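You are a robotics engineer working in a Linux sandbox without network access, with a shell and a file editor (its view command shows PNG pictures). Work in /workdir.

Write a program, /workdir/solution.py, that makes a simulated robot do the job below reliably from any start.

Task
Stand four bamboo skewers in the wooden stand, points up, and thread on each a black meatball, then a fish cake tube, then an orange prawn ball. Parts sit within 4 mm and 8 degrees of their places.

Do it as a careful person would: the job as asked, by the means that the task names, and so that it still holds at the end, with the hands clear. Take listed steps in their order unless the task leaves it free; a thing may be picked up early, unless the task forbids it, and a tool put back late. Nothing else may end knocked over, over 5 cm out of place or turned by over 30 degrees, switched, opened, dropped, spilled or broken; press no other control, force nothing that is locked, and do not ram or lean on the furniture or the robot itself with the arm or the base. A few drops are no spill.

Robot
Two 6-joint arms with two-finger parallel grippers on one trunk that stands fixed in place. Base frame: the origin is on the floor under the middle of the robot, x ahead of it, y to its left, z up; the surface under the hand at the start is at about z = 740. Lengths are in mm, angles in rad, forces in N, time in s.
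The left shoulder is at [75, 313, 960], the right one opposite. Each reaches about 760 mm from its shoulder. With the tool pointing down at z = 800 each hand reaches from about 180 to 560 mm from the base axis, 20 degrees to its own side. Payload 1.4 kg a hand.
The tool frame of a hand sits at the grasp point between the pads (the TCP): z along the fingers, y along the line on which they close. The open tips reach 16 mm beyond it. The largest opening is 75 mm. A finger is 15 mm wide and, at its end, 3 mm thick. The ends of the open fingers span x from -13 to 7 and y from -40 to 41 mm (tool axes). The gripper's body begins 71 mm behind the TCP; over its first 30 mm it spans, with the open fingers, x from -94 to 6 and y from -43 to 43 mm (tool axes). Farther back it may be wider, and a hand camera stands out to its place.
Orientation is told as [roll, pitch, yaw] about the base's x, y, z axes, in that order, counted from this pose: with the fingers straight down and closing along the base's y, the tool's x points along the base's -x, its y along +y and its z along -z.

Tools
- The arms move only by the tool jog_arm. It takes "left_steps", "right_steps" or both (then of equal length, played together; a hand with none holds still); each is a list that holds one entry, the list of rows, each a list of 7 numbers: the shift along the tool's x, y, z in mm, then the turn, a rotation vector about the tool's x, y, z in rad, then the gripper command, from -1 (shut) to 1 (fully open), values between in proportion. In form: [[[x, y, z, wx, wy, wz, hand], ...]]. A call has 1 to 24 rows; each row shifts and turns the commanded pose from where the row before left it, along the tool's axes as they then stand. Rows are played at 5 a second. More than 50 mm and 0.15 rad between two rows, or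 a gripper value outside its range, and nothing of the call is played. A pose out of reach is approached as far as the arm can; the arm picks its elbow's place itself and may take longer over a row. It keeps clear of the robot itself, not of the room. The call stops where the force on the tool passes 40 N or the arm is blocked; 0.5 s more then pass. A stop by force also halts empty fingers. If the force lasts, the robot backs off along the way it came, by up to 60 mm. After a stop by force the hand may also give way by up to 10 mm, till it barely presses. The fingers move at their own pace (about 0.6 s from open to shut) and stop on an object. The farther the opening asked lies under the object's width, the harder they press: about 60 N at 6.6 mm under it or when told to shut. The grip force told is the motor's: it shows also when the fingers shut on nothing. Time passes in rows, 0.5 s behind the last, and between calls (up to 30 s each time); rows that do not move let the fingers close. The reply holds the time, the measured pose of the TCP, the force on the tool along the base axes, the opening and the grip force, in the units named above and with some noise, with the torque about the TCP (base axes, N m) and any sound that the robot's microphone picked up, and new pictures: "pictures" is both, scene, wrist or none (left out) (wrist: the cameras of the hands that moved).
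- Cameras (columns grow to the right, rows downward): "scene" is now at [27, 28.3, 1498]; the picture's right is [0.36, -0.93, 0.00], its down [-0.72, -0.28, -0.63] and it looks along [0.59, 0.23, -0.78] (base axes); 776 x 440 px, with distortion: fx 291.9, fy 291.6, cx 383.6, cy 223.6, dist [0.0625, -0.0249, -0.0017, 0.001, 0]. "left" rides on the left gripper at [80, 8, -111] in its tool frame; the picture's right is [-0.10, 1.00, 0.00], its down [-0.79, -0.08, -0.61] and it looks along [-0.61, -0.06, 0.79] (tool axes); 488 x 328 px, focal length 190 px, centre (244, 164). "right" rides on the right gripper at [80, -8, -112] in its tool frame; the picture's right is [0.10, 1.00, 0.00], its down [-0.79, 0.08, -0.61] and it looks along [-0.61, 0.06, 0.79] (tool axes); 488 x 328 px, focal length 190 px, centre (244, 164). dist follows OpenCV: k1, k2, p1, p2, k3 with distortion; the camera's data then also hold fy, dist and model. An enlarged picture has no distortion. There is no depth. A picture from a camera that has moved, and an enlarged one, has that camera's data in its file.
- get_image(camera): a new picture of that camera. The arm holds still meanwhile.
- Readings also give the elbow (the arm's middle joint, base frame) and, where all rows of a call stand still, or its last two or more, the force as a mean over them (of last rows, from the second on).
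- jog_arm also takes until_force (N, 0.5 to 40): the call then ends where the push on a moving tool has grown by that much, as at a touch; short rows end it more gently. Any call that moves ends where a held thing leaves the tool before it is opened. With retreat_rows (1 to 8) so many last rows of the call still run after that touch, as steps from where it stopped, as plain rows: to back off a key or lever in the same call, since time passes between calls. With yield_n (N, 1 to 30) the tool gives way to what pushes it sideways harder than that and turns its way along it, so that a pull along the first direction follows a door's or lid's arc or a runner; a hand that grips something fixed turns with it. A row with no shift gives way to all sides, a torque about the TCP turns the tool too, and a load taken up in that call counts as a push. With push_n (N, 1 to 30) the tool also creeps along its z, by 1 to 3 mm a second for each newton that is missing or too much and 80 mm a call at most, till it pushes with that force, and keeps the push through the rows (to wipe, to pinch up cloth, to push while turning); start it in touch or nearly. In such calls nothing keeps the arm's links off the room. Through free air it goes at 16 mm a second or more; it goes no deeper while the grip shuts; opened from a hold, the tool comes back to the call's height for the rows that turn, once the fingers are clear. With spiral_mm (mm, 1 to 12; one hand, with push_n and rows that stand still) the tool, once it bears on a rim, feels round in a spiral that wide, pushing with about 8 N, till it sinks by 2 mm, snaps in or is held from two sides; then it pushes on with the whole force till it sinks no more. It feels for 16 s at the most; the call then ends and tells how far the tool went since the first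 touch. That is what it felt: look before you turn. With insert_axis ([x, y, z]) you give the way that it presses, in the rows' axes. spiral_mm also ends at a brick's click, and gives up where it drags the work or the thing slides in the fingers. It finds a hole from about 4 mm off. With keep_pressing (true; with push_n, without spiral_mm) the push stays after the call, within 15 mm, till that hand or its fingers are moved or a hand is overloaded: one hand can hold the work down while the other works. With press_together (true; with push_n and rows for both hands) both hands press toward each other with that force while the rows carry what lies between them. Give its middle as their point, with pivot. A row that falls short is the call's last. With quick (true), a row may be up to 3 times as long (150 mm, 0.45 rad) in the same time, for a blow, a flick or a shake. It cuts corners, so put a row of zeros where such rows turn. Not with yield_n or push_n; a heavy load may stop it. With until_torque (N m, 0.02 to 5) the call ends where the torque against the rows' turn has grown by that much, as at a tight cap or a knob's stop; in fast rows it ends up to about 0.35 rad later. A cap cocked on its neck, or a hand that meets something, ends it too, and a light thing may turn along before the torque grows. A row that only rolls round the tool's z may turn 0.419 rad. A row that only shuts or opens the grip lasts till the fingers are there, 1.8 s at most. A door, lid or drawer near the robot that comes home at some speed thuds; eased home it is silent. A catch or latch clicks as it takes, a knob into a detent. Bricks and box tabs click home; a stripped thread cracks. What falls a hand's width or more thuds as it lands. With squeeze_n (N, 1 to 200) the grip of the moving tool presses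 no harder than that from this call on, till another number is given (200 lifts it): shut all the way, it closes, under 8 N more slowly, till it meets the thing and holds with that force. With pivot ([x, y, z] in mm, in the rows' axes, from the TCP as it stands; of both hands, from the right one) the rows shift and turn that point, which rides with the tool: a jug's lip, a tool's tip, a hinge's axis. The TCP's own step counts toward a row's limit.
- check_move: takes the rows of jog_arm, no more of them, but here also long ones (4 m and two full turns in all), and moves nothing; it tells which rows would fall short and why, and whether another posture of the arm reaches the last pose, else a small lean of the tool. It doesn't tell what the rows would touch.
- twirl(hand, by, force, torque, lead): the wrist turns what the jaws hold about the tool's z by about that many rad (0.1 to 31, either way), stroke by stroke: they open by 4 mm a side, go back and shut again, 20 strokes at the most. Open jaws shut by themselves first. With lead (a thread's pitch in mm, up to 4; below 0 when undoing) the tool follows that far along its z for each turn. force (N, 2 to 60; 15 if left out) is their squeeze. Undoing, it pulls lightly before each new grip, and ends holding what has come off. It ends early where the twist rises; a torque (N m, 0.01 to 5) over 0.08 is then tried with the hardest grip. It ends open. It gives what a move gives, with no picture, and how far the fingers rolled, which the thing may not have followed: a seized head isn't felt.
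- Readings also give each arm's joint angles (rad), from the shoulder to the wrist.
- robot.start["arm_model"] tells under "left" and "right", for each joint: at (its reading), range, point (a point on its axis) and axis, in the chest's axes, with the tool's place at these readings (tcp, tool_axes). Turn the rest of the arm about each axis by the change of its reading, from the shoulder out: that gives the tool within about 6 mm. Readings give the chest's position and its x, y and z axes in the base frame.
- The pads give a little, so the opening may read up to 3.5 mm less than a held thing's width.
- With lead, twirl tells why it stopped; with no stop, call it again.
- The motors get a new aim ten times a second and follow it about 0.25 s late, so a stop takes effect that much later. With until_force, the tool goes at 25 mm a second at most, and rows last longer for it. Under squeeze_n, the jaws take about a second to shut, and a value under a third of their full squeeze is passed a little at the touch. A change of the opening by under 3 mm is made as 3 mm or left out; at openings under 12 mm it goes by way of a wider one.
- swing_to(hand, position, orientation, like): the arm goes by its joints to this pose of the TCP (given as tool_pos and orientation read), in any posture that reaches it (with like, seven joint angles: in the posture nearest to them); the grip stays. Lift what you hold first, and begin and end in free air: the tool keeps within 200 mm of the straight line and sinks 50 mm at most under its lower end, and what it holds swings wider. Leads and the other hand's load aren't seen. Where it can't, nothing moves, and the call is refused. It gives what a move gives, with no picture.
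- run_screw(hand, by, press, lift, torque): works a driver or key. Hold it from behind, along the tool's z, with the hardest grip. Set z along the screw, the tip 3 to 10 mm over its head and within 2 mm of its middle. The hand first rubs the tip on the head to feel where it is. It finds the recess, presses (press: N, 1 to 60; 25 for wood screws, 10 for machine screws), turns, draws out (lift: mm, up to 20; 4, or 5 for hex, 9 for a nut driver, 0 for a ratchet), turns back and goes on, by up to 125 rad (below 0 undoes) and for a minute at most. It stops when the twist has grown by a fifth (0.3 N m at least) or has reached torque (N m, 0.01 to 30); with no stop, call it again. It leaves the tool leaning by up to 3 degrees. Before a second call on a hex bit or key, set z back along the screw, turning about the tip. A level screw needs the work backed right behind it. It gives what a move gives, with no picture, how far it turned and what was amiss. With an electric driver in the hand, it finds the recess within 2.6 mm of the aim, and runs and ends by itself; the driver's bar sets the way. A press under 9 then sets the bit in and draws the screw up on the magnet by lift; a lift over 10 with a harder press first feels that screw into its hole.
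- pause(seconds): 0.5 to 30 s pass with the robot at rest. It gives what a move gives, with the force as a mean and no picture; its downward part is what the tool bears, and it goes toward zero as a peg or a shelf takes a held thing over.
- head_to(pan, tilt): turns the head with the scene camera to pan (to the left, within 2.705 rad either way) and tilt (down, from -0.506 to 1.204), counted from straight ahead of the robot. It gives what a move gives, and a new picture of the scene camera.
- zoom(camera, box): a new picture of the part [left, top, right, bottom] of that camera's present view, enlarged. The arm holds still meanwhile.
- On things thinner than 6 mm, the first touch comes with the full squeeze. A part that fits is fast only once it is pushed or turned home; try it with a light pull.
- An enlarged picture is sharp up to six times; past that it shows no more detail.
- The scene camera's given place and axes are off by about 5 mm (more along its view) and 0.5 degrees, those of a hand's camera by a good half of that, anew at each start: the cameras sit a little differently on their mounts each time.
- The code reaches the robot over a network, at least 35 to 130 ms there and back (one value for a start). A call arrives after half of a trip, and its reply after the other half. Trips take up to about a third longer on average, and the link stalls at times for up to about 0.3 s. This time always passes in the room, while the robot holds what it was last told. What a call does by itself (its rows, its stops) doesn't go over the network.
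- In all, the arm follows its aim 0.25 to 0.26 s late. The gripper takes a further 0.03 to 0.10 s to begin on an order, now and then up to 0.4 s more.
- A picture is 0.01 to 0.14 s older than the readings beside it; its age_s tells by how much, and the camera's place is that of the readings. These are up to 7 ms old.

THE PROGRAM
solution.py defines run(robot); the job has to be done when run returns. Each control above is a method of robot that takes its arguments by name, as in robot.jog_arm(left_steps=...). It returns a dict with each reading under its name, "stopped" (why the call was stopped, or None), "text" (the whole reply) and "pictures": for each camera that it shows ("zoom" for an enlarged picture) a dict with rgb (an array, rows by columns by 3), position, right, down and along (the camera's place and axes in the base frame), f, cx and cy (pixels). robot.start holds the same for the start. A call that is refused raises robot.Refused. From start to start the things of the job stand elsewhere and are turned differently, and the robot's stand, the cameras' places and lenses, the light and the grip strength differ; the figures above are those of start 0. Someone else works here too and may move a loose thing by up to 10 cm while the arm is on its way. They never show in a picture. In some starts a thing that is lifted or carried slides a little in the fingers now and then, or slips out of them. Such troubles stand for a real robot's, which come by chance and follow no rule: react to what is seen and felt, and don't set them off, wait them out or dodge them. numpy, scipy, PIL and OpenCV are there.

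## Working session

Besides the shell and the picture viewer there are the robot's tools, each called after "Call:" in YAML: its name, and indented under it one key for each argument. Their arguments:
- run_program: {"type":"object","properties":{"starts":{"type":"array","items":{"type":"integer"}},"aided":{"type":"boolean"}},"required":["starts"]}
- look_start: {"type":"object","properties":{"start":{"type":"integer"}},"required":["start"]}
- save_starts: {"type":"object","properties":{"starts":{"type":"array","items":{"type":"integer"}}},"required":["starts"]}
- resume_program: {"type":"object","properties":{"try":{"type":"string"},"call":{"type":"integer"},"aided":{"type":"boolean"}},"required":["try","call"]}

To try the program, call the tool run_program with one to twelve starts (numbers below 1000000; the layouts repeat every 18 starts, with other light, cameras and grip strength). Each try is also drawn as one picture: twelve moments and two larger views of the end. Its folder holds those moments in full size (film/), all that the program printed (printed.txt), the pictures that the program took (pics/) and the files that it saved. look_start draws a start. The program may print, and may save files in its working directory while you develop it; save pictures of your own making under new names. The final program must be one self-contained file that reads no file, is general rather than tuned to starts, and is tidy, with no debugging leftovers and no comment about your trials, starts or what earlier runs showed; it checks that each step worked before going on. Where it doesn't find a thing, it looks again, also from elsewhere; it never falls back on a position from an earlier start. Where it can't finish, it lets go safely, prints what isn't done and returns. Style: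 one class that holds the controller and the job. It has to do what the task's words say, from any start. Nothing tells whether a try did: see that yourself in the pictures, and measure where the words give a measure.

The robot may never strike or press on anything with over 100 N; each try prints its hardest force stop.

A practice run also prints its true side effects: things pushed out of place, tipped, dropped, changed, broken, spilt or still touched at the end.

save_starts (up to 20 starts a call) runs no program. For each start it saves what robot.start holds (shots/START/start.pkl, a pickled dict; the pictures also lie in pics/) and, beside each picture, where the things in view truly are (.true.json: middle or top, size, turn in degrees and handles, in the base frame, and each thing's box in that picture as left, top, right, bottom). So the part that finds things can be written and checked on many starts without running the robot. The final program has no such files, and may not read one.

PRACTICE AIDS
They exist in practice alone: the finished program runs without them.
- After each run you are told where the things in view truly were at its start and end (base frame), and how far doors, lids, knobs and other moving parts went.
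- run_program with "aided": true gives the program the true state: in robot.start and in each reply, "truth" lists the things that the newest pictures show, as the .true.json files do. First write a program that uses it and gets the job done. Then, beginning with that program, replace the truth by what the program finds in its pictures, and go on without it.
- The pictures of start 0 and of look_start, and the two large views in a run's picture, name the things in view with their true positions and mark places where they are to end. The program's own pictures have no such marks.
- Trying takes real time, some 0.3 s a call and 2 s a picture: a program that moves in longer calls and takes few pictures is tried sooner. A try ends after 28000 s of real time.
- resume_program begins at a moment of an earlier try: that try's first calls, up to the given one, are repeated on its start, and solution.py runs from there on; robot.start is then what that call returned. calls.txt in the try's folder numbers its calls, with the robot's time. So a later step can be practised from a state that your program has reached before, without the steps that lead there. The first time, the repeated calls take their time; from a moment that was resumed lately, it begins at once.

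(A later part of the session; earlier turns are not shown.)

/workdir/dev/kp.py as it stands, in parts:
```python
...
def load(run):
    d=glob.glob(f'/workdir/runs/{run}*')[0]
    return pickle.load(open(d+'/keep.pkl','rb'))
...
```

Call:
run_program:
  starts: [128,129,130,131,132,133]

```text
start 128: the program ran to its end; ended at 778 s after 669 calls; force stops 0; side effects: none; picture: runs/057_start128/film.png
truly, at the start (base frame, mm): pierced meatball middle [445.0, 352.0, 762.0], turned 175.0 degrees; fish cake tube middle [691.0, 28.0, 763.0], turned 139.0 degrees; pierced prawn ball middle [357.0, 30.0, 752.0], turned 140.0 degrees; pierced meatball middle [513.0, 363.0, 762.0], turned -65.0 degrees; fish cake tube middle [546.0, 319.0, 763.0], turned -84.0 degrees; pierced prawn ball middle [352.0, -32.0, 752.0], turned 121.0 degrees; bamboo skewer middle [662.0, -200.0, 834.0], turned -90.0 degrees; pierced meatball middle [353.0, 280.0, 752.0], turned -171.0 degrees; fish cake tube middle [688.0, 138.0, 763.0], turned -49.0 degrees; pierced prawn ball middle [472.0, -169.0, 762.0], turned -26.0 degrees; bamboo skewer middle [662.0, -240.0, 834.0], turned -90.0 degrees; pierced meatball middle [373.0, 154.0, 752.0], turned -106.0 degrees; pierced prawn ball middle [395.0, -219.0, 762.0], turned 7.0 degrees; skewer stand middle [477.0, 60.0, 769.0], turned -90.0 degrees; white work board middle [552.0, 60.0, 763.0], turned -90.0 degrees; red t-shirt middle [342.0, 552.0, 784.0], its own corners (two of the hem, then the upper outer ends) [[350.0, 458.0, 743.0], [323.0, 562.0, 742.0], [471.0, 471.0, 752.0], [283.0, 483.0, 741.0]], the middle of its top edge [374.0, 662.0, 745.0], 12% lying open
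truly, at the end (base frame, mm): bamboo skewer middle [477.0, -15.0, 836.0], turned -92.0 degrees; pierced meatball middle [476.0, 85.0, 824.0], turned 91.0 degrees; fish cake tube middle [477.0, -13.0, 849.0], turned 160.0 degrees; pierced prawn ball middle [477.0, 136.0, 875.0], turned 160.0 degrees; bamboo skewer middle [477.0, 36.0, 836.0], turned -91.0 degrees; pierced meatball middle [478.0, 134.0, 824.0], turned -96.0 degrees; fish cake tube middle [478.0, 133.0, 849.0], turned -132.0 degrees; pierced prawn ball middle [477.0, -15.0, 875.0], turned 112.0 degrees; bamboo skewer middle [477.0, 85.0, 836.0], turned -90.0 degrees; pierced meatball middle [477.0, 35.0, 824.0], turned -140.0 degrees; fish cake tube middle [479.0, 34.0, 849.0], turned -44.0 degrees; pierced prawn ball middle [476.0, 85.0, 875.0], turned 24.0 degrees; bamboo skewer middle [477.0, 135.0, 836.0], turned -88.0 degrees; pierced meatball middle [478.0, -15.0, 824.0], turned -94.0 degrees; fish cake tube middle [476.0, 85.0, 849.0], turned -99.0 degrees; pierced prawn ball middle [477.0, 35.0, 875.0], turned 9.0 degrees
All four skewers stand in the stand, each with a meatball, a tube and a prawn ball.

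start 129: the program ran to its end; ended at 752 s after 653 calls; force stops 0; side effects: none; picture: runs/057_start129/film.png
truly, at the start (base frame, mm): bamboo skewer middle [662.0, -120.0, 834.0], turned -90.0 degrees; pierced meatball middle [507.0, 398.0, 762.0], turned 172.0 degrees; fish cake tube middle [609.0, 230.0, 763.0], turned -39.0 degrees; pierced prawn ball middle [344.0, -187.0, 752.0], turned -18.0 degrees; bamboo skewer middle [662.0, -160.0, 834.0], turned -90.0 degrees; pierced meatball middle [395.0, 98.0, 762.0], turned 9.0 degrees; fish cake tube middle [577.0, 293.0, 763.0], turned 160.0 degrees; pierced prawn ball middle [400.0, -203.0, 762.0], turned 151.0 degrees; bamboo skewer middle [662.0, -200.0, 834.0], turned -90.0 degrees; pierced meatball middle [397.0, 314.0, 762.0], turned -24.0 degrees; fish cake tube middle [609.0, -71.0, 763.0], turned 74.0 degrees; pierced prawn ball middle [352.0, -80.0, 752.0], turned -17.0 degrees; bamboo skewer middle [662.0, -240.0, 834.0], turned -90.0 degrees; pierced meatball middle [501.0, 243.0, 762.0], turned 119.0 degrees; fish cake tube middle [625.0, 361.0, 763.0], turned -114.0 degrees; pierced prawn ball middle [515.0, -122.0, 762.0], turned -36.0 degrees
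truly, at the end (base frame, mm): bamboo skewer middle [477.0, -15.0, 836.0], turned -91.0 degrees; pierced meatball middle [477.0, 35.0, 824.0], turned 162.0 degrees; fish cake tube middle [476.0, 86.0, 849.0], turned -36.0 degrees; pierced prawn ball middle [477.0, -15.0, 875.0], turned -18.0 degrees; bamboo skewer middle [477.0, 35.0, 836.0], turned -90.0 degrees; pierced meatball middle [477.0, 135.0, 824.0], turned 17.0 degrees; fish cake tube middle [478.0, 134.0, 849.0], turned 139.0 degrees; pierced prawn ball middle [477.0, 85.0, 875.0], turned 154.0 degrees; bamboo skewer middle [477.0, 84.0, 836.0], turned -91.0 degrees; pierced meatball middle [477.0, -16.0, 824.0], turned -17.0 degrees; fish cake tube middle [475.0, -15.0, 849.0], turned 85.0 degrees; pierced prawn ball middle [477.0, 34.0, 875.0], turned -40.0 degrees; bamboo skewer middle [477.0, 135.0, 836.0], turned -89.0 degrees; pierced meatball middle [477.0, 85.0, 824.0], turned 123.0 degrees; fish cake tube middle [476.0, 36.0, 849.0], turned -114.0 degrees; pierced prawn ball middle [477.0, 135.0, 875.0], turned -36.0 degrees
All four skewers stand in the stand, each with a meatball, a tube and a prawn ball.

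start 130: the program ran to its end; ended at 1001 s after 809 calls; force stops 0; side effects: none; picture: runs/057_start130/film.png
truly, at the start (base frame, mm): bamboo skewer middle [662.0, -220.0, 834.0], turned -90.0 degrees; pierced meatball middle [406.0, 128.0, 762.0], turned -129.0 degrees; fish cake tube middle [575.0, -101.0, 763.0], turned 49.0 degrees; pierced prawn ball middle [353.0, -186.0, 752.0], turned -43.0 degrees; bamboo skewer middle [662.0, -260.0, 834.0], turned -90.0 degrees; pierced meatball middle [379.0, 210.0, 753.0], turned -159.0 degrees; fish cake tube middle [556.0, 262.0, 763.0], turned 45.0 degrees; pierced prawn ball middle [491.0, -239.0, 762.0], turned 83.0 degrees; bamboo skewer middle [662.0, -300.0, 834.0], turned -90.0 degrees; pierced meatball middle [459.0, 268.0, 762.0], turned 18.0 degrees; fish cake tube middle [582.0, 50.0, 763.0], turned -88.0 degrees; pierced prawn ball middle [367.0, -272.0, 752.0], turned 95.0 degrees; bamboo skewer middle [662.0, -340.0, 834.0], turned -90.0 degrees; pierced meatball middle [531.0, 184.0, 762.0], turned -121.0 degrees; fish cake tube middle [593.0, 304.0, 763.0], turned 148.0 degrees; pierced prawn ball middle [438.0, -205.0, 762.0], turned 10.0 degrees
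truly, at the end (base frame, mm): bamboo skewer middle [477.0, -115.0, 836.0], turned -91.0 degrees; pierced meatball middle [477.0, -115.0, 824.0], turned -180.0 degrees; fish cake tube middle [478.0, -66.0, 849.0], turned 1.0 degrees; pierced prawn ball middle [476.0, -115.0, 875.0], turned -40.0 degrees; bamboo skewer middle [476.0, -65.0, 836.0], turned -90.0 degrees; pierced meatball middle [476.0, -65.0, 824.0], turned 107.0 degrees; fish cake tube middle [477.0, 34.0, 849.0], turned 16.0 degrees; pierced prawn ball middle [478.0, -15.0, 875.0], turned 85.0 degrees; bamboo skewer middle [477.0, -15.0, 836.0], turned -92.0 degrees; pierced meatball middle [477.0, 35.0, 824.0], turned -9.0 degrees; fish cake tube middle [478.0, -117.0, 849.0], turned -23.0 degrees; pierced prawn ball middle [478.0, 35.0, 875.0], turned 104.0 degrees; bamboo skewer middle [477.0, 35.0, 836.0], turned -90.0 degrees; pierced meatball middle [477.0, -15.0, 824.0], turned -108.0 degrees; fish cake tube middle [478.0, -14.0, 849.0], turned 144.0 degrees; pierced prawn ball middle [477.0, -65.0, 875.0], turned 14.0 degrees
All four skewers stand in the stand, each with a meatball, a tube and a prawn ball.

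start 131: the program ran to its end; ended at 852 s after 742 calls; force stops 0; side effects: none; picture: runs/057_start131/film.png
truly, at the start (base frame, mm): bamboo skewer middle [662.0, -120.0, 834.0], turned -90.0 degrees; pierced meatball middle [471.0, 274.0, 762.0], turned 169.0 degrees; fish cake tube middle [597.0, -9.0, 763.0], turned -36.0 degrees; pierced prawn ball middle [353.0, -24.0, 752.0], turned 134.0 degrees; bamboo skewer middle [662.0, -160.0, 834.0], turned -90.0 degrees; pierced meatball middle [461.0, 326.0, 762.0], turned 176.0 degrees; fish cake tube middle [559.0, 283.0, 763.0], turned 20.0 degrees; pierced prawn ball middle [342.0, -186.0, 752.0], turned 30.0 degrees; bamboo skewer middle [662.0, -200.0, 834.0], turned -90.0 degrees; pierced meatball middle [336.0, 184.0, 753.0], turned -112.0 degrees; fish cake tube middle [653.0, 45.0, 763.0], turned 50.0 degrees; pierced prawn ball middle [348.0, 33.0, 752.0], turned -32.0 degrees; bamboo skewer middle [662.0, -240.0, 834.0], turned -90.0 degrees; pierced meatball middle [411.0, 343.0, 762.0], turned 113.0 degrees; fish cake tube middle [639.0, 382.0, 763.0], turned -161.0 degrees; pierced prawn ball middle [363.0, -89.0, 752.0], turned 151.0 degrees
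truly, at the end (base frame, mm): bamboo skewer middle [477.0, -15.0, 836.0], turned -92.0 degrees; pierced meatball middle [477.0, 35.0, 824.0], turned 163.0 degrees; fish cake tube middle [477.0, 34.0, 849.0], turned -69.0 degrees; pierced prawn ball middle [478.0, 85.0, 875.0], turned -178.0 degrees; bamboo skewer middle [477.0, 35.0, 836.0], turned -90.0 degrees; pierced meatball middle [477.0, 135.0, 824.0], turned 151.0 degrees; fish cake tube middle [476.0, 135.0, 849.0], turned -11.0 degrees; pierced prawn ball middle [477.0, -15.0, 875.0], turned 30.0 degrees; bamboo skewer middle [477.0, 85.0, 836.0], turned -90.0 degrees; pierced meatball middle [477.0, -15.0, 824.0], turned -163.0 degrees; fish cake tube middle [478.0, -15.0, 849.0], turned 99.0 degrees; pierced prawn ball middle [477.0, 135.0, 875.0], turned -11.0 degrees; bamboo skewer middle [477.0, 134.0, 836.0], turned -90.0 degrees; pierced meatball middle [477.0, 84.0, 824.0], turned 116.0 degrees; fish cake tube middle [476.0, 84.0, 849.0], turned 115.0 degrees; pierced prawn ball middle [477.0, 35.0, 875.0], turned -169.0 degrees
Looking again, as the meatball doesn't show in the left hand.
All four skewers stand in the stand, each with a meatball, a tube and a prawn ball.

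start 132: the program ran to its end; ended at 783 s after 682 calls; force stops 0; side effects: none; picture: runs/057_start132/film.png
truly, at the start (base frame, mm): bamboo skewer middle [662.0, -120.0, 834.0], turned -90.0 degrees; pierced meatball middle [416.0, 274.0, 762.0], turned 7.0 degrees; fish cake tube middle [684.0, 121.0, 763.0], turned -120.0 degrees; pierced prawn ball middle [400.0, -142.0, 762.0], turned 157.0 degrees; bamboo skewer middle [662.0, -160.0, 834.0], turned -90.0 degrees; pierced meatball middle [532.0, 392.0, 762.0], turned -157.0 degrees; pierced prawn ball middle [348.0, 69.0, 752.0], turned 29.0 degrees; bamboo skewer middle [662.0, -200.0, 834.0], turned -90.0 degrees; pierced meatball middle [417.0, 329.0, 762.0], turned -162.0 degrees; fish cake tube middle [700.0, 39.0, 763.0], turned -96.0 degrees; pierced prawn ball middle [348.0, -187.0, 752.0], turned 17.0 degrees; bamboo skewer middle [662.0, -240.0, 834.0], turned -90.0 degrees; pierced meatball middle [338.0, 245.0, 752.0], turned -160.0 degrees; fish cake tube middle [689.0, 289.0, 763.0], turned -40.0 degrees; pierced prawn ball middle [463.0, -162.0, 762.0], turned 153.0 degrees; skewer stand middle [477.0, 60.0, 769.0], turned -90.0 degrees
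truly, at the end (base frame, mm): bamboo skewer middle [477.0, -15.0, 836.0], turned -91.0 degrees; pierced meatball middle [476.0, 35.0, 824.0], turned 15.0 degrees; fish cake tube middle [479.0, 35.0, 849.0], turned -102.0 degrees; pierced prawn ball middle [477.0, 85.0, 875.0], turned 152.0 degrees; bamboo skewer middle [477.0, 35.0, 836.0], turned -91.0 degrees; pierced meatball middle [477.0, 85.0, 824.0], turned -173.0 degrees; fish cake tube middle [478.0, 134.0, 849.0], turned -90.0 degrees; pierced prawn ball middle [477.0, 135.0, 875.0], turned 47.0 degrees; bamboo skewer middle [477.0, 85.0, 836.0], turned -90.0 degrees; pierced meatball middle [478.0, 136.0, 824.0], turned 170.0 degrees; fish cake tube middle [478.0, -14.0, 849.0], turned -73.0 degrees; pierced prawn ball middle [478.0, -14.0, 875.0], turned 18.0 degrees; bamboo skewer middle [478.0, 135.0, 836.0], turned -90.0 degrees; pierced meatball middle [478.0, -15.0, 824.0], turned -114.0 degrees; fish cake tube middle [477.0, 86.0, 849.0], turned -39.0 degrees; pierced prawn ball middle [477.0, 34.0, 875.0], turned 150.0 degrees
All four skewers stand in the stand, each with a meatball, a tube and a prawn ball.

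start 133: the program ran to its end; ended at 803 s after 692 calls; force stops 0; side effects: none; picture: runs/057_start133/film.png
truly, at the start (base frame, mm): bamboo skewer middle [662.0, -120.0, 834.0], turned -90.0 degrees; pierced meatball middle [414.0, 362.0, 762.0], turned 173.0 degrees; fish cake tube middle [664.0, 5.0, 763.0], turned -86.0 degrees; pierced prawn ball middle [479.0, -223.0, 762.0], turned -82.0 degrees; bamboo skewer middle [662.0, -160.0, 834.0], turned -90.0 degrees; pierced meatball middle [343.0, 122.0, 752.0], turned -86.0 degrees; fish cake tube middle [545.0, 291.0, 763.0], turned -5.0 degrees; pierced prawn ball middle [346.0, -19.0, 752.0], turned 18.0 degrees; bamboo skewer middle [662.0, -200.0, 834.0], turned -90.0 degrees; pierced meatball middle [379.0, 281.0, 752.0], turned 159.0 degrees; fish cake tube middle [617.0, 265.0, 763.0], turned -7.0 degrees; pierced prawn ball middle [376.0, -91.0, 752.0], turned 89.0 degrees; bamboo skewer middle [662.0, -240.0, 834.0], turned -90.0 degrees; pierced meatball middle [501.0, 397.0, 762.0], turned 98.0 degrees; fish cake tube middle [642.0, 363.0, 763.0], turned -52.0 degrees; pierced prawn ball middle [367.0, -185.0, 752.0], turned -105.0 degrees
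truly, at the end (base frame, mm): bamboo skewer middle [477.0, -15.0, 836.0], turned -91.0 degrees; pierced meatball middle [478.0, 134.0, 824.0], turned 142.0 degrees; fish cake tube middle [478.0, -14.0, 849.0], turned -47.0 degrees; pierced prawn ball middle [477.0, 85.0, 875.0], turned -73.0 degrees; bamboo skewer middle [477.0, 35.0, 836.0], turned -91.0 degrees; pierced meatball middle [478.0, -15.0, 824.0], turned -43.0 degrees; fish cake tube middle [477.0, 134.0, 849.0], turned -22.0 degrees; pierced prawn ball middle [477.0, 135.0, 875.0], turned 56.0 degrees; bamboo skewer middle [477.0, 85.0, 836.0], turned -90.0 degrees; pierced meatball middle [476.0, 35.0, 824.0], turned 167.0 degrees; fish cake tube middle [477.0, 85.0, 849.0], turned -3.0 degrees; pierced prawn ball middle [477.0, -14.0, 875.0], turned 126.0 degrees; bamboo skewer middle [477.0, 134.0, 836.0], turned -90.0 degrees; pierced meatball middle [477.0, 85.0, 824.0], turned 82.0 degrees; fish cake tube middle [477.0, 35.0, 849.0], turned -56.0 degrees; pierced prawn ball middle [476.0, 35.0, 875.0], turned -111.0 degrees
All four skewers stand in the stand, each with a meatball, a tube and a prawn ball.
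```

```bash
cd /workdir && cat > dev/ends.py <<'E'
import json,glob,os,sys,numpy as np,cv2
num=lambda f:int(os.path.basename(f).split('_')[0])
ims=[]
for d in sorted(sum([glob.glob('/workdir/runs/%s_*'%r) for r in sys.argv[1:]],[])):
    fs=sorted(glob.glob(d+'/pics/*.json'),key=num); P=[(f,json.load(open(f))) for f in fs]
    sc=[(f,p) for f,p in P if p['position'][2]>1400]
    wides=[num(f) for f,p in sc if 500<p['f']<700]
    print(d.split('/')[-1],'wide views at',wides)
    im=cv2.imread(P[-2][0][:-4]+'png'); im=np.ascontiguousarray(cv2.resize(im,(488,328))[::-1,::-1])
    cv2.putText(im,d.split('_')[-1],(5,20),0,0.7,(0,255,255),2); ims.append(im)
ims+=[np.zeros_like(ims[0])]*(-len(ims)%4)
cv2.imwrite('/tmp/m.png',np.vstack([np.hstack(ims[k:k+4]) for k in range(0,len(ims),4)]))
E
python3 dev/ends.py 056 057
```

```text
056_start122 wide views at [5, 8, 96, 99, 140, 144, 182, 185]
056_start123 wide views at [4, 7, 97, 100, 674, 677]
056_start124 wide views at [5, 8, 99, 102, 142, 145]
056_start125 wide views at [5, 8, 96, 99, 147, 150, 756, 759]
056_start126 wide views at [5, 8, 91, 94, 259, 262]
056_start127 wide views at [5, 8]
057_start128 wide views at [5, 8]
057_start129 wide views at [4, 7]
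057_start130 wide views at [5, 8, 97, 100]
057_start131 wide views at [5, 8, 96, 99, 344, 347]
057_start132 wide views at [5, 8]
057_start133 wide views at [5, 8, 92, 95]
```

View /tmp/m.png

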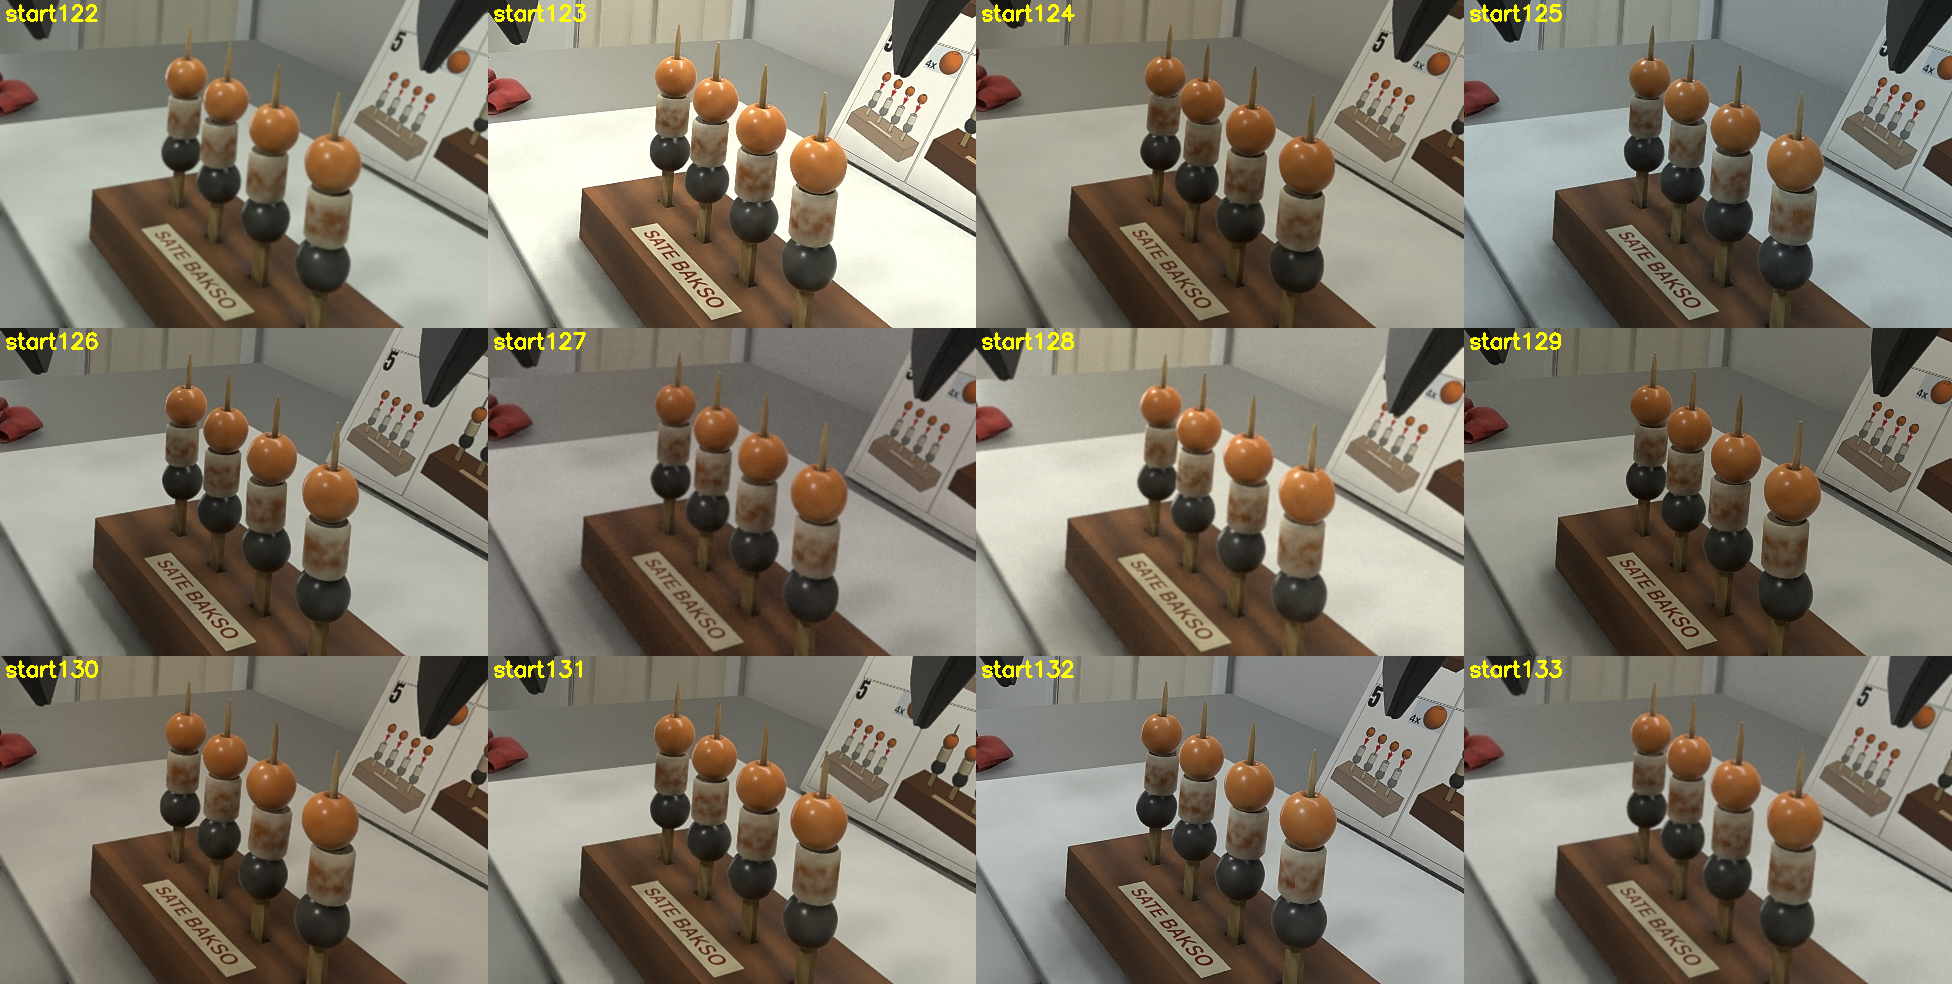

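```bash
cd /workdir && python3 - <<'E'
import cv2,numpy as np,glob,os
num=lambda f:int(os.path.basename(f).split('_')[0])
def row(d,ns):
    out=[]
    for n in ns:
        f=glob.glob('runs/%s/pics/%03d_*.png'%(d,n))[0]; im=cv2.resize(cv2.imread(f),(488,300)); cv2.putText(im,d[-3:]+' '+os.path.basename(f),(5,20),0,0.6,(0,255,255),2); out.append(im)
    return np.hstack(out)
def before(d,n,k): return sorted(x for x in map(num,glob.glob('runs/%s/pics/*.png'%d)) if x<n)[-k:]
print(before('057_start131',344,10))
b=before('057_start131',344,6)
R=[row('057_start131',b[:4]),row('057_start131',b[4:]+[99,347])]
for d,a,n in (('056_start123',100,674),('056_start125',150,756),('056_start126',94,259)): R.append(row(d,before(d,n,2)+[a,n+3]))
cv2.imwrite('/tmp/m.png',np.vstack(R))
E
sed -n 322,345p runs/057_start131/calls.txt | tr '\n' ';'
```

```text
[321, 322, 323, 324, 328, 329, 330, 337, 338, 339]
322 393.8 s jog_arm;323 393.9 s zoom;324 394.0 s zoom;325 394.2 s zoom;326 395.2 s jog_arm;327 396.3 s jog_arm;328 397.5 s jog_arm;329 398.2 s jog_arm;330 398.3 s zoom;331 398.4 s zoom;332 400.2 s jog_arm;333 401.8 s jog_arm;334 403.3 s jog_arm;335 404.7 s jog_arm;336 406.1 s jog_arm;337 406.8 s jog_arm;338 406.9 s zoom;339 407.0 s zoom;340 408.6 s jog_arm;341 409.6 s jog_arm;342 410.6 s jog_arm;343 413.3 s jog_arm;344 414.1 s jog_arm;345 414.2 s zoom;
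```

View /tmp/m.png

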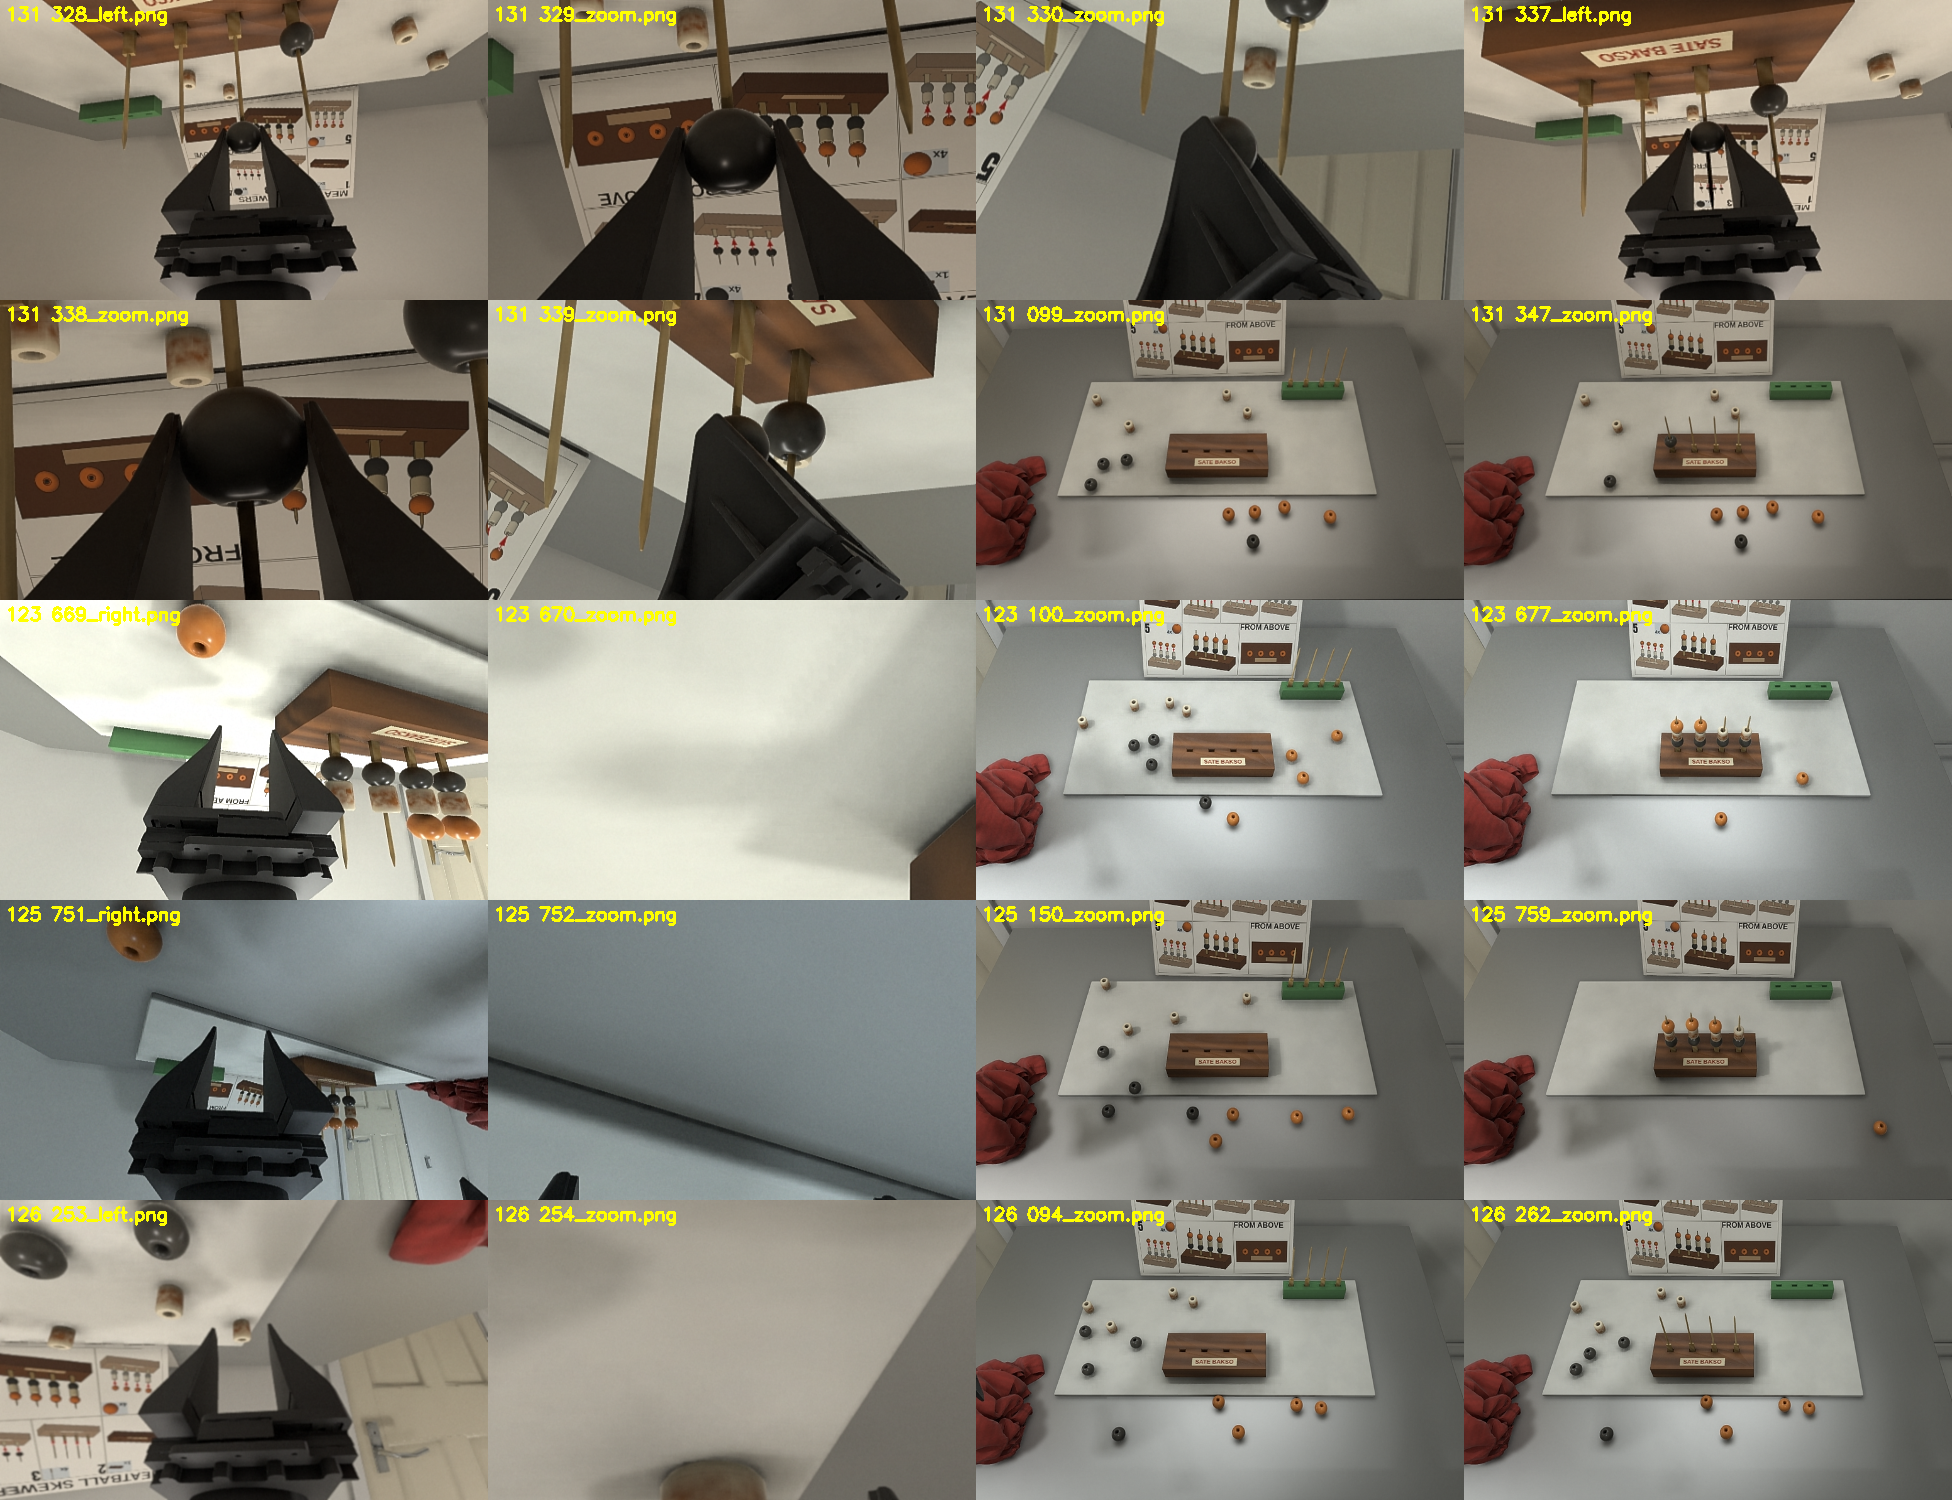

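```bash
cd /workdir && grep -l "left the tool" runs/*/log.txt | wc -l; ls runs/*/log.txt | wc -l; grep -H "left the tool" runs/0[3-5]*/log.txt | grep drive | sed 's/ dq .* w / w /' | cut -c1-170 | head -40; echo; grep -H "TEXT" runs/0[3-5]*/log.txt | grep -v "left the" | cut -c1-150 | head -20; grep -H "doesn't show in the\|no longer in the" runs/0[3-5]*/printed.txt | cut -c1-140 | uniq -c
```

```text
24
109

      2 runs/031_start48/printed.txt:Looking again, as the fish cake tube doesn't show in the left hand.
      1 runs/033_start58/printed.txt:Looking again, as the meatball doesn't show in the left hand.
      2 runs/033_start58/printed.txt:Looking again, as the fish cake tube doesn't show in the left hand.
      1 runs/033_start59/printed.txt:Looking again, as the meatball doesn't show in the left hand.
      1 runs/033_start59/printed.txt:Looking again, as the fish cake tube doesn't show in the left hand.
      1 runs/033_start60/printed.txt:Looking again, as the meatball doesn't show in the left hand.
      6 runs/033_start60/printed.txt:Looking again, as the fish cake tube doesn't show in the left hand.
      4 runs/034_start61/printed.txt:Looking again, as the fish cake tube is no longer in the left hand.
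      1 runs/035_start62/printed.txt:Looking again, as the meatball doesn't show in the left hand.
      2 runs/035_start62/printed.txt:Looking again, as the fish cake tube doesn't show in the left hand.
      2 runs/035_start63/printed.txt:Looking again, as the fish cake tube doesn't show in the left hand.
      1 runs/035_start63/printed.txt:Looking again, as the fish cake tube doesn't show in the right hand.
      1 runs/035_start64/printed.txt:Looking again, as the fish cake tube doesn't show in the left hand.
      1 runs/035_start66/printed.txt:Looking again, as the skewer doesn't show in the right hand.
      1 runs/037_start69/printed.txt:Looking again, as the meatball doesn't show in the left hand.
      1 runs/053_start121/printed.txt:Looking again, as the prawn ball doesn't show in the left hand.
      1 runs/057_start131/printed.txt:Looking again, as the meatball doesn't show in the left hand.
```

```bash
cd /workdir && cat dev/slides.py | head -30; cat dev/fault.py
```

```text
import sys; sys.path.insert(0,'/workdir'); sys.path.insert(0,'/workdir/dev')
from kp import *
for d in sorted(sum([glob.glob(f'/workdir/runs/{r}*') for r in sys.argv[1:]],[])):
    K=pickle.load(open(d+'/keep.pkl','rb'))
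    last=None;out=[]
    for n,k in enumerate(K):
        if k['tag']!='fit': continue
        if not k['held']:
            if all(a['load'] is None for a in k['arms'].values()): last=None
            continue
        a=k['arms'][k['held'][0]]
        tool=k['before']@inverse(a['hold'])
        name='bamboo' if k['kind']=='skewer' else k['kind']
        p=carry(k['place'],TIP/2 if name=='bamboo' else np.zeros(3))
        c=[(carry(k['W'],t['centre']),t) for t in k['truth'] if name in t['name'] and 'centre' in t]
        if not c: continue
        q,t=min(c,key=lambda c:np.linalg.norm(c[0]-p))
        h=carry(inverse(tool),q)
        if last is not None and np.linalg.norm(h-last[0])>2.4: out.append('#%d%s %s tilt %d->%d'%(n,name[0],np.round(h-last[0],1),last[1],t['tilt']))
        last=(h,t['tilt'])
    print(d.split('/')[-1],out,flush=True)

# fault injection: chosen by the start's left shoulder-independent hash
import os
FAULTS = {"64": [("quit","food",3,0)], "67": [("blind",0,0,0)], "68": [("blind",0,0,0)], "69": [("drop","food",3,0.9),("drop","food",6,0.9),("drop","food",8,0.6),("drop","food",13,0.9)], "*": []}
class Dev(Dev):
    def __init__(s, robot):
        super().__init__(robot); s.n = {'skewer': 0, 'food': 0}; s.fault = None; s.pending = None
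        path = '/workdir/dev/faults.txt'
        key = '%.0f' % robot.start['left_tool_pos'][1]
        s.fault = FAULTS.get(os.getcwd().split('start')[-1]) or FAULTS['*']
        print('FAULT', s.fault, os.getcwd())
    def deliver(s, arm):
        k = 'skewer' if arm.load.kind is SKEWER else 'food'
        if k == 'skewer' or arm.bound_for is not None: s.n[k] += 1
        for what, kind, count, arg in s.fault:
            if kind == k and count == s.n[k] and (what, kind, count) not in s.n:
                s.n[what, kind, count] = 1
                if what == 'quit': raise KeyboardInterrupt
                s.pending = what, arg
        super().deliver(arm)
    def run(s):
        try: super().run()
        except KeyboardInterrupt: s.finish(False)
    def drive(s, arm, path):
        if s.pending and arm.load is not None:
            what, share = s.pending; s.pending = None
            cut = max(1, int(share * len(path)))
            ok = super().drive(arm, path[:cut])
            s.say('INJECT', what, fmt(arm.load))
            g = arm.grip
            s.robot.jog_arm(**{arm.name + '_steps': [[[0, 0, 0, 0, 0, 0, (arm.width + 8) / 37.5 - 1]] * 3]})
            s.take_readings(s.robot.jog_arm(**{arm.name + '_steps': [[[0, 0, 0, 0, 0, 0, g]] * 2]}))
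            if cut >= len(path): return ok
            path = path[cut:]
        return super().drive(arm, path)
    def find_food(s, wide, close_view):
        if s.fault and s.fault[0][0] == 'blind' and s.left.calibrated and wide.pose[2, 3] > 1300: s.say('BLIND'); return
        super().find_food(wide, close_view)
    def do_next_step(s):
        r = super().do_next_step(); s.n['steps'] = s.n.get('steps', 0) + 1
        if s.fault and s.fault[0][0] == 'blind' and s.n['steps'] in (2, 14, 24) : s.survey()
        return r
```

```bash
cd /workdir && grep -H "left the tool" runs/0[3-5]*/log.txt | sed 's#runs/##; s#/log.txt##' | cut -c1-230 | head -60
```

```text
030_start44: 415.5 c362    TEXT stopped in row 1 (left hand): the held thing left the tool; the commanded pose is now the measured one
030_start44: 415.5 c362    opening left 24.9 () -> 24.5 1.6 stopped in row 1 (left hand): the held thing left the tool; the commanded pose is now the measured one
031_start46: 341.7 c289    TEXT stopped in row 1 (left hand): the held thing left the tool; the commanded pose is now the measured one
031_start46: 341.7 c289    opening left 25.1 () -> 24.5 1.5 stopped in row 1 (left hand): the held thing left the tool; the commanded pose is now the measured one
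031_start47: 628.0 c482    TEXT stopped in row 1 (left hand): the held thing left the tool; the commanded pose is now the measured one
031_start47: 628.0 c482    opening left 24.9 () -> 24.5 1.5 stopped in row 1 (left hand): the held thing left the tool; the commanded pose is now the measured one
031_start50: 553.6 c438    TEXT stopped in row 1 (left hand): the held thing left the tool; the commanded pose is now the measured one
031_start50: 553.6 c438    opening left 25.3 () -> 24.7 2.3 stopped in row 1 (left hand): the held thing left the tool; the commanded pose is now the measured one
032_start57: 301.1 c257    TEXT stopped in row 1 (left hand): the held thing left the tool; the commanded pose is now the measured one
032_start57: 301.1 c257    opening left 25.1 () -> 24.4 1.3 stopped in row 1 (left hand): the held thing left the tool; the commanded pose is now the measured one
033_start60: 418.0 c362    TEXT stopped in row 1 (left hand): the held thing left the tool; the commanded pose is now the measured one
033_start60: 418.0 c362    opening left 25.2 () -> 24.6 2.0 stopped in row 1 (left hand): the held thing left the tool; the commanded pose is now the measured one
034_start61: 558.4 c455  TEXT stopped in row 1 (left hand): the held thing left the tool; the commanded pose is now the measured one
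034_start61: 605.8 c491  TEXT stopped in row 1 (left hand): the held thing left the tool; the commanded pose is now the measured one
034_start61: 696.1 c562  TEXT stopped in row 1 (left hand): the held thing left the tool; the commanded pose is now the measured one
034_start61: 696.1 c562  opening left 0.0 (2.5,) -> 0.0 45.9 stopped in row 1 (left hand): the held thing left the tool; the commanded pose is now the measured one
037_start69: 459.7 c373    TEXT stopped in row 1 (left hand): the held thing left the tool; the commanded pose is now the measured one
037_start69: 459.7 c373    opening left 25.0 () -> 24.6 1.5 stopped in row 1 (left hand): the held thing left the tool; the commanded pose is now the measured one
039_start78: 385.4 c312    TEXT stopped in row 1 (left hand): the held thing left the tool; the commanded pose is now the measured one
039_start78: 385.4 c312    opening left 25.6 () -> 25.0 1.7 stopped in row 1 (left hand): the held thing left the tool; the commanded pose is now the measured one
039_start81: 379.1 c307    TEXT stopped in row 1 (left hand): the held thing left the tool; the commanded pose is now the measured one
039_start81: 379.1 c307    opening left 25.2 () -> 24.5 1.1 stopped in row 1 (left hand): the held thing left the tool; the commanded pose is now the measured one
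039_start81: 472.6 c384    TEXT stopped in row 1 (left hand): the held thing left the tool; the commanded pose is now the measured one
039_start81: 472.6 c384    opening left 25.5 () -> 24.8 1.3 stopped in row 1 (left hand): the held thing left the tool; the commanded pose is now the measured one
040_start84: 408.1 c309    TEXT stopped in row 1 (left hand): the held thing left the tool; the commanded pose is now the measured one
040_start84: 408.1 c309    opening left 25.1 () -> 24.6 1.9 stopped in row 1 (left hand): the held thing left the tool; the commanded pose is now the measured one
040_start86: 502.6 c373    TEXT stopped in row 1 (left hand): the held thing left the tool; the commanded pose is now the measured one
040_start86: 502.6 c373    opening left 25.3 () -> 24.6 2.0 stopped in row 1 (left hand): the held thing left the tool; the commanded pose is now the measured one
041_start93: 285.6 c238    TEXT stopped in row 1 (left hand): the held thing left the tool; the commanded pose is now the measured one
041_start93: 285.6 c238    opening left 25.0 () -> 24.4 1.7 stopped in row 1 (left hand): the held thing left the tool; the commanded pose is now the measured one
```

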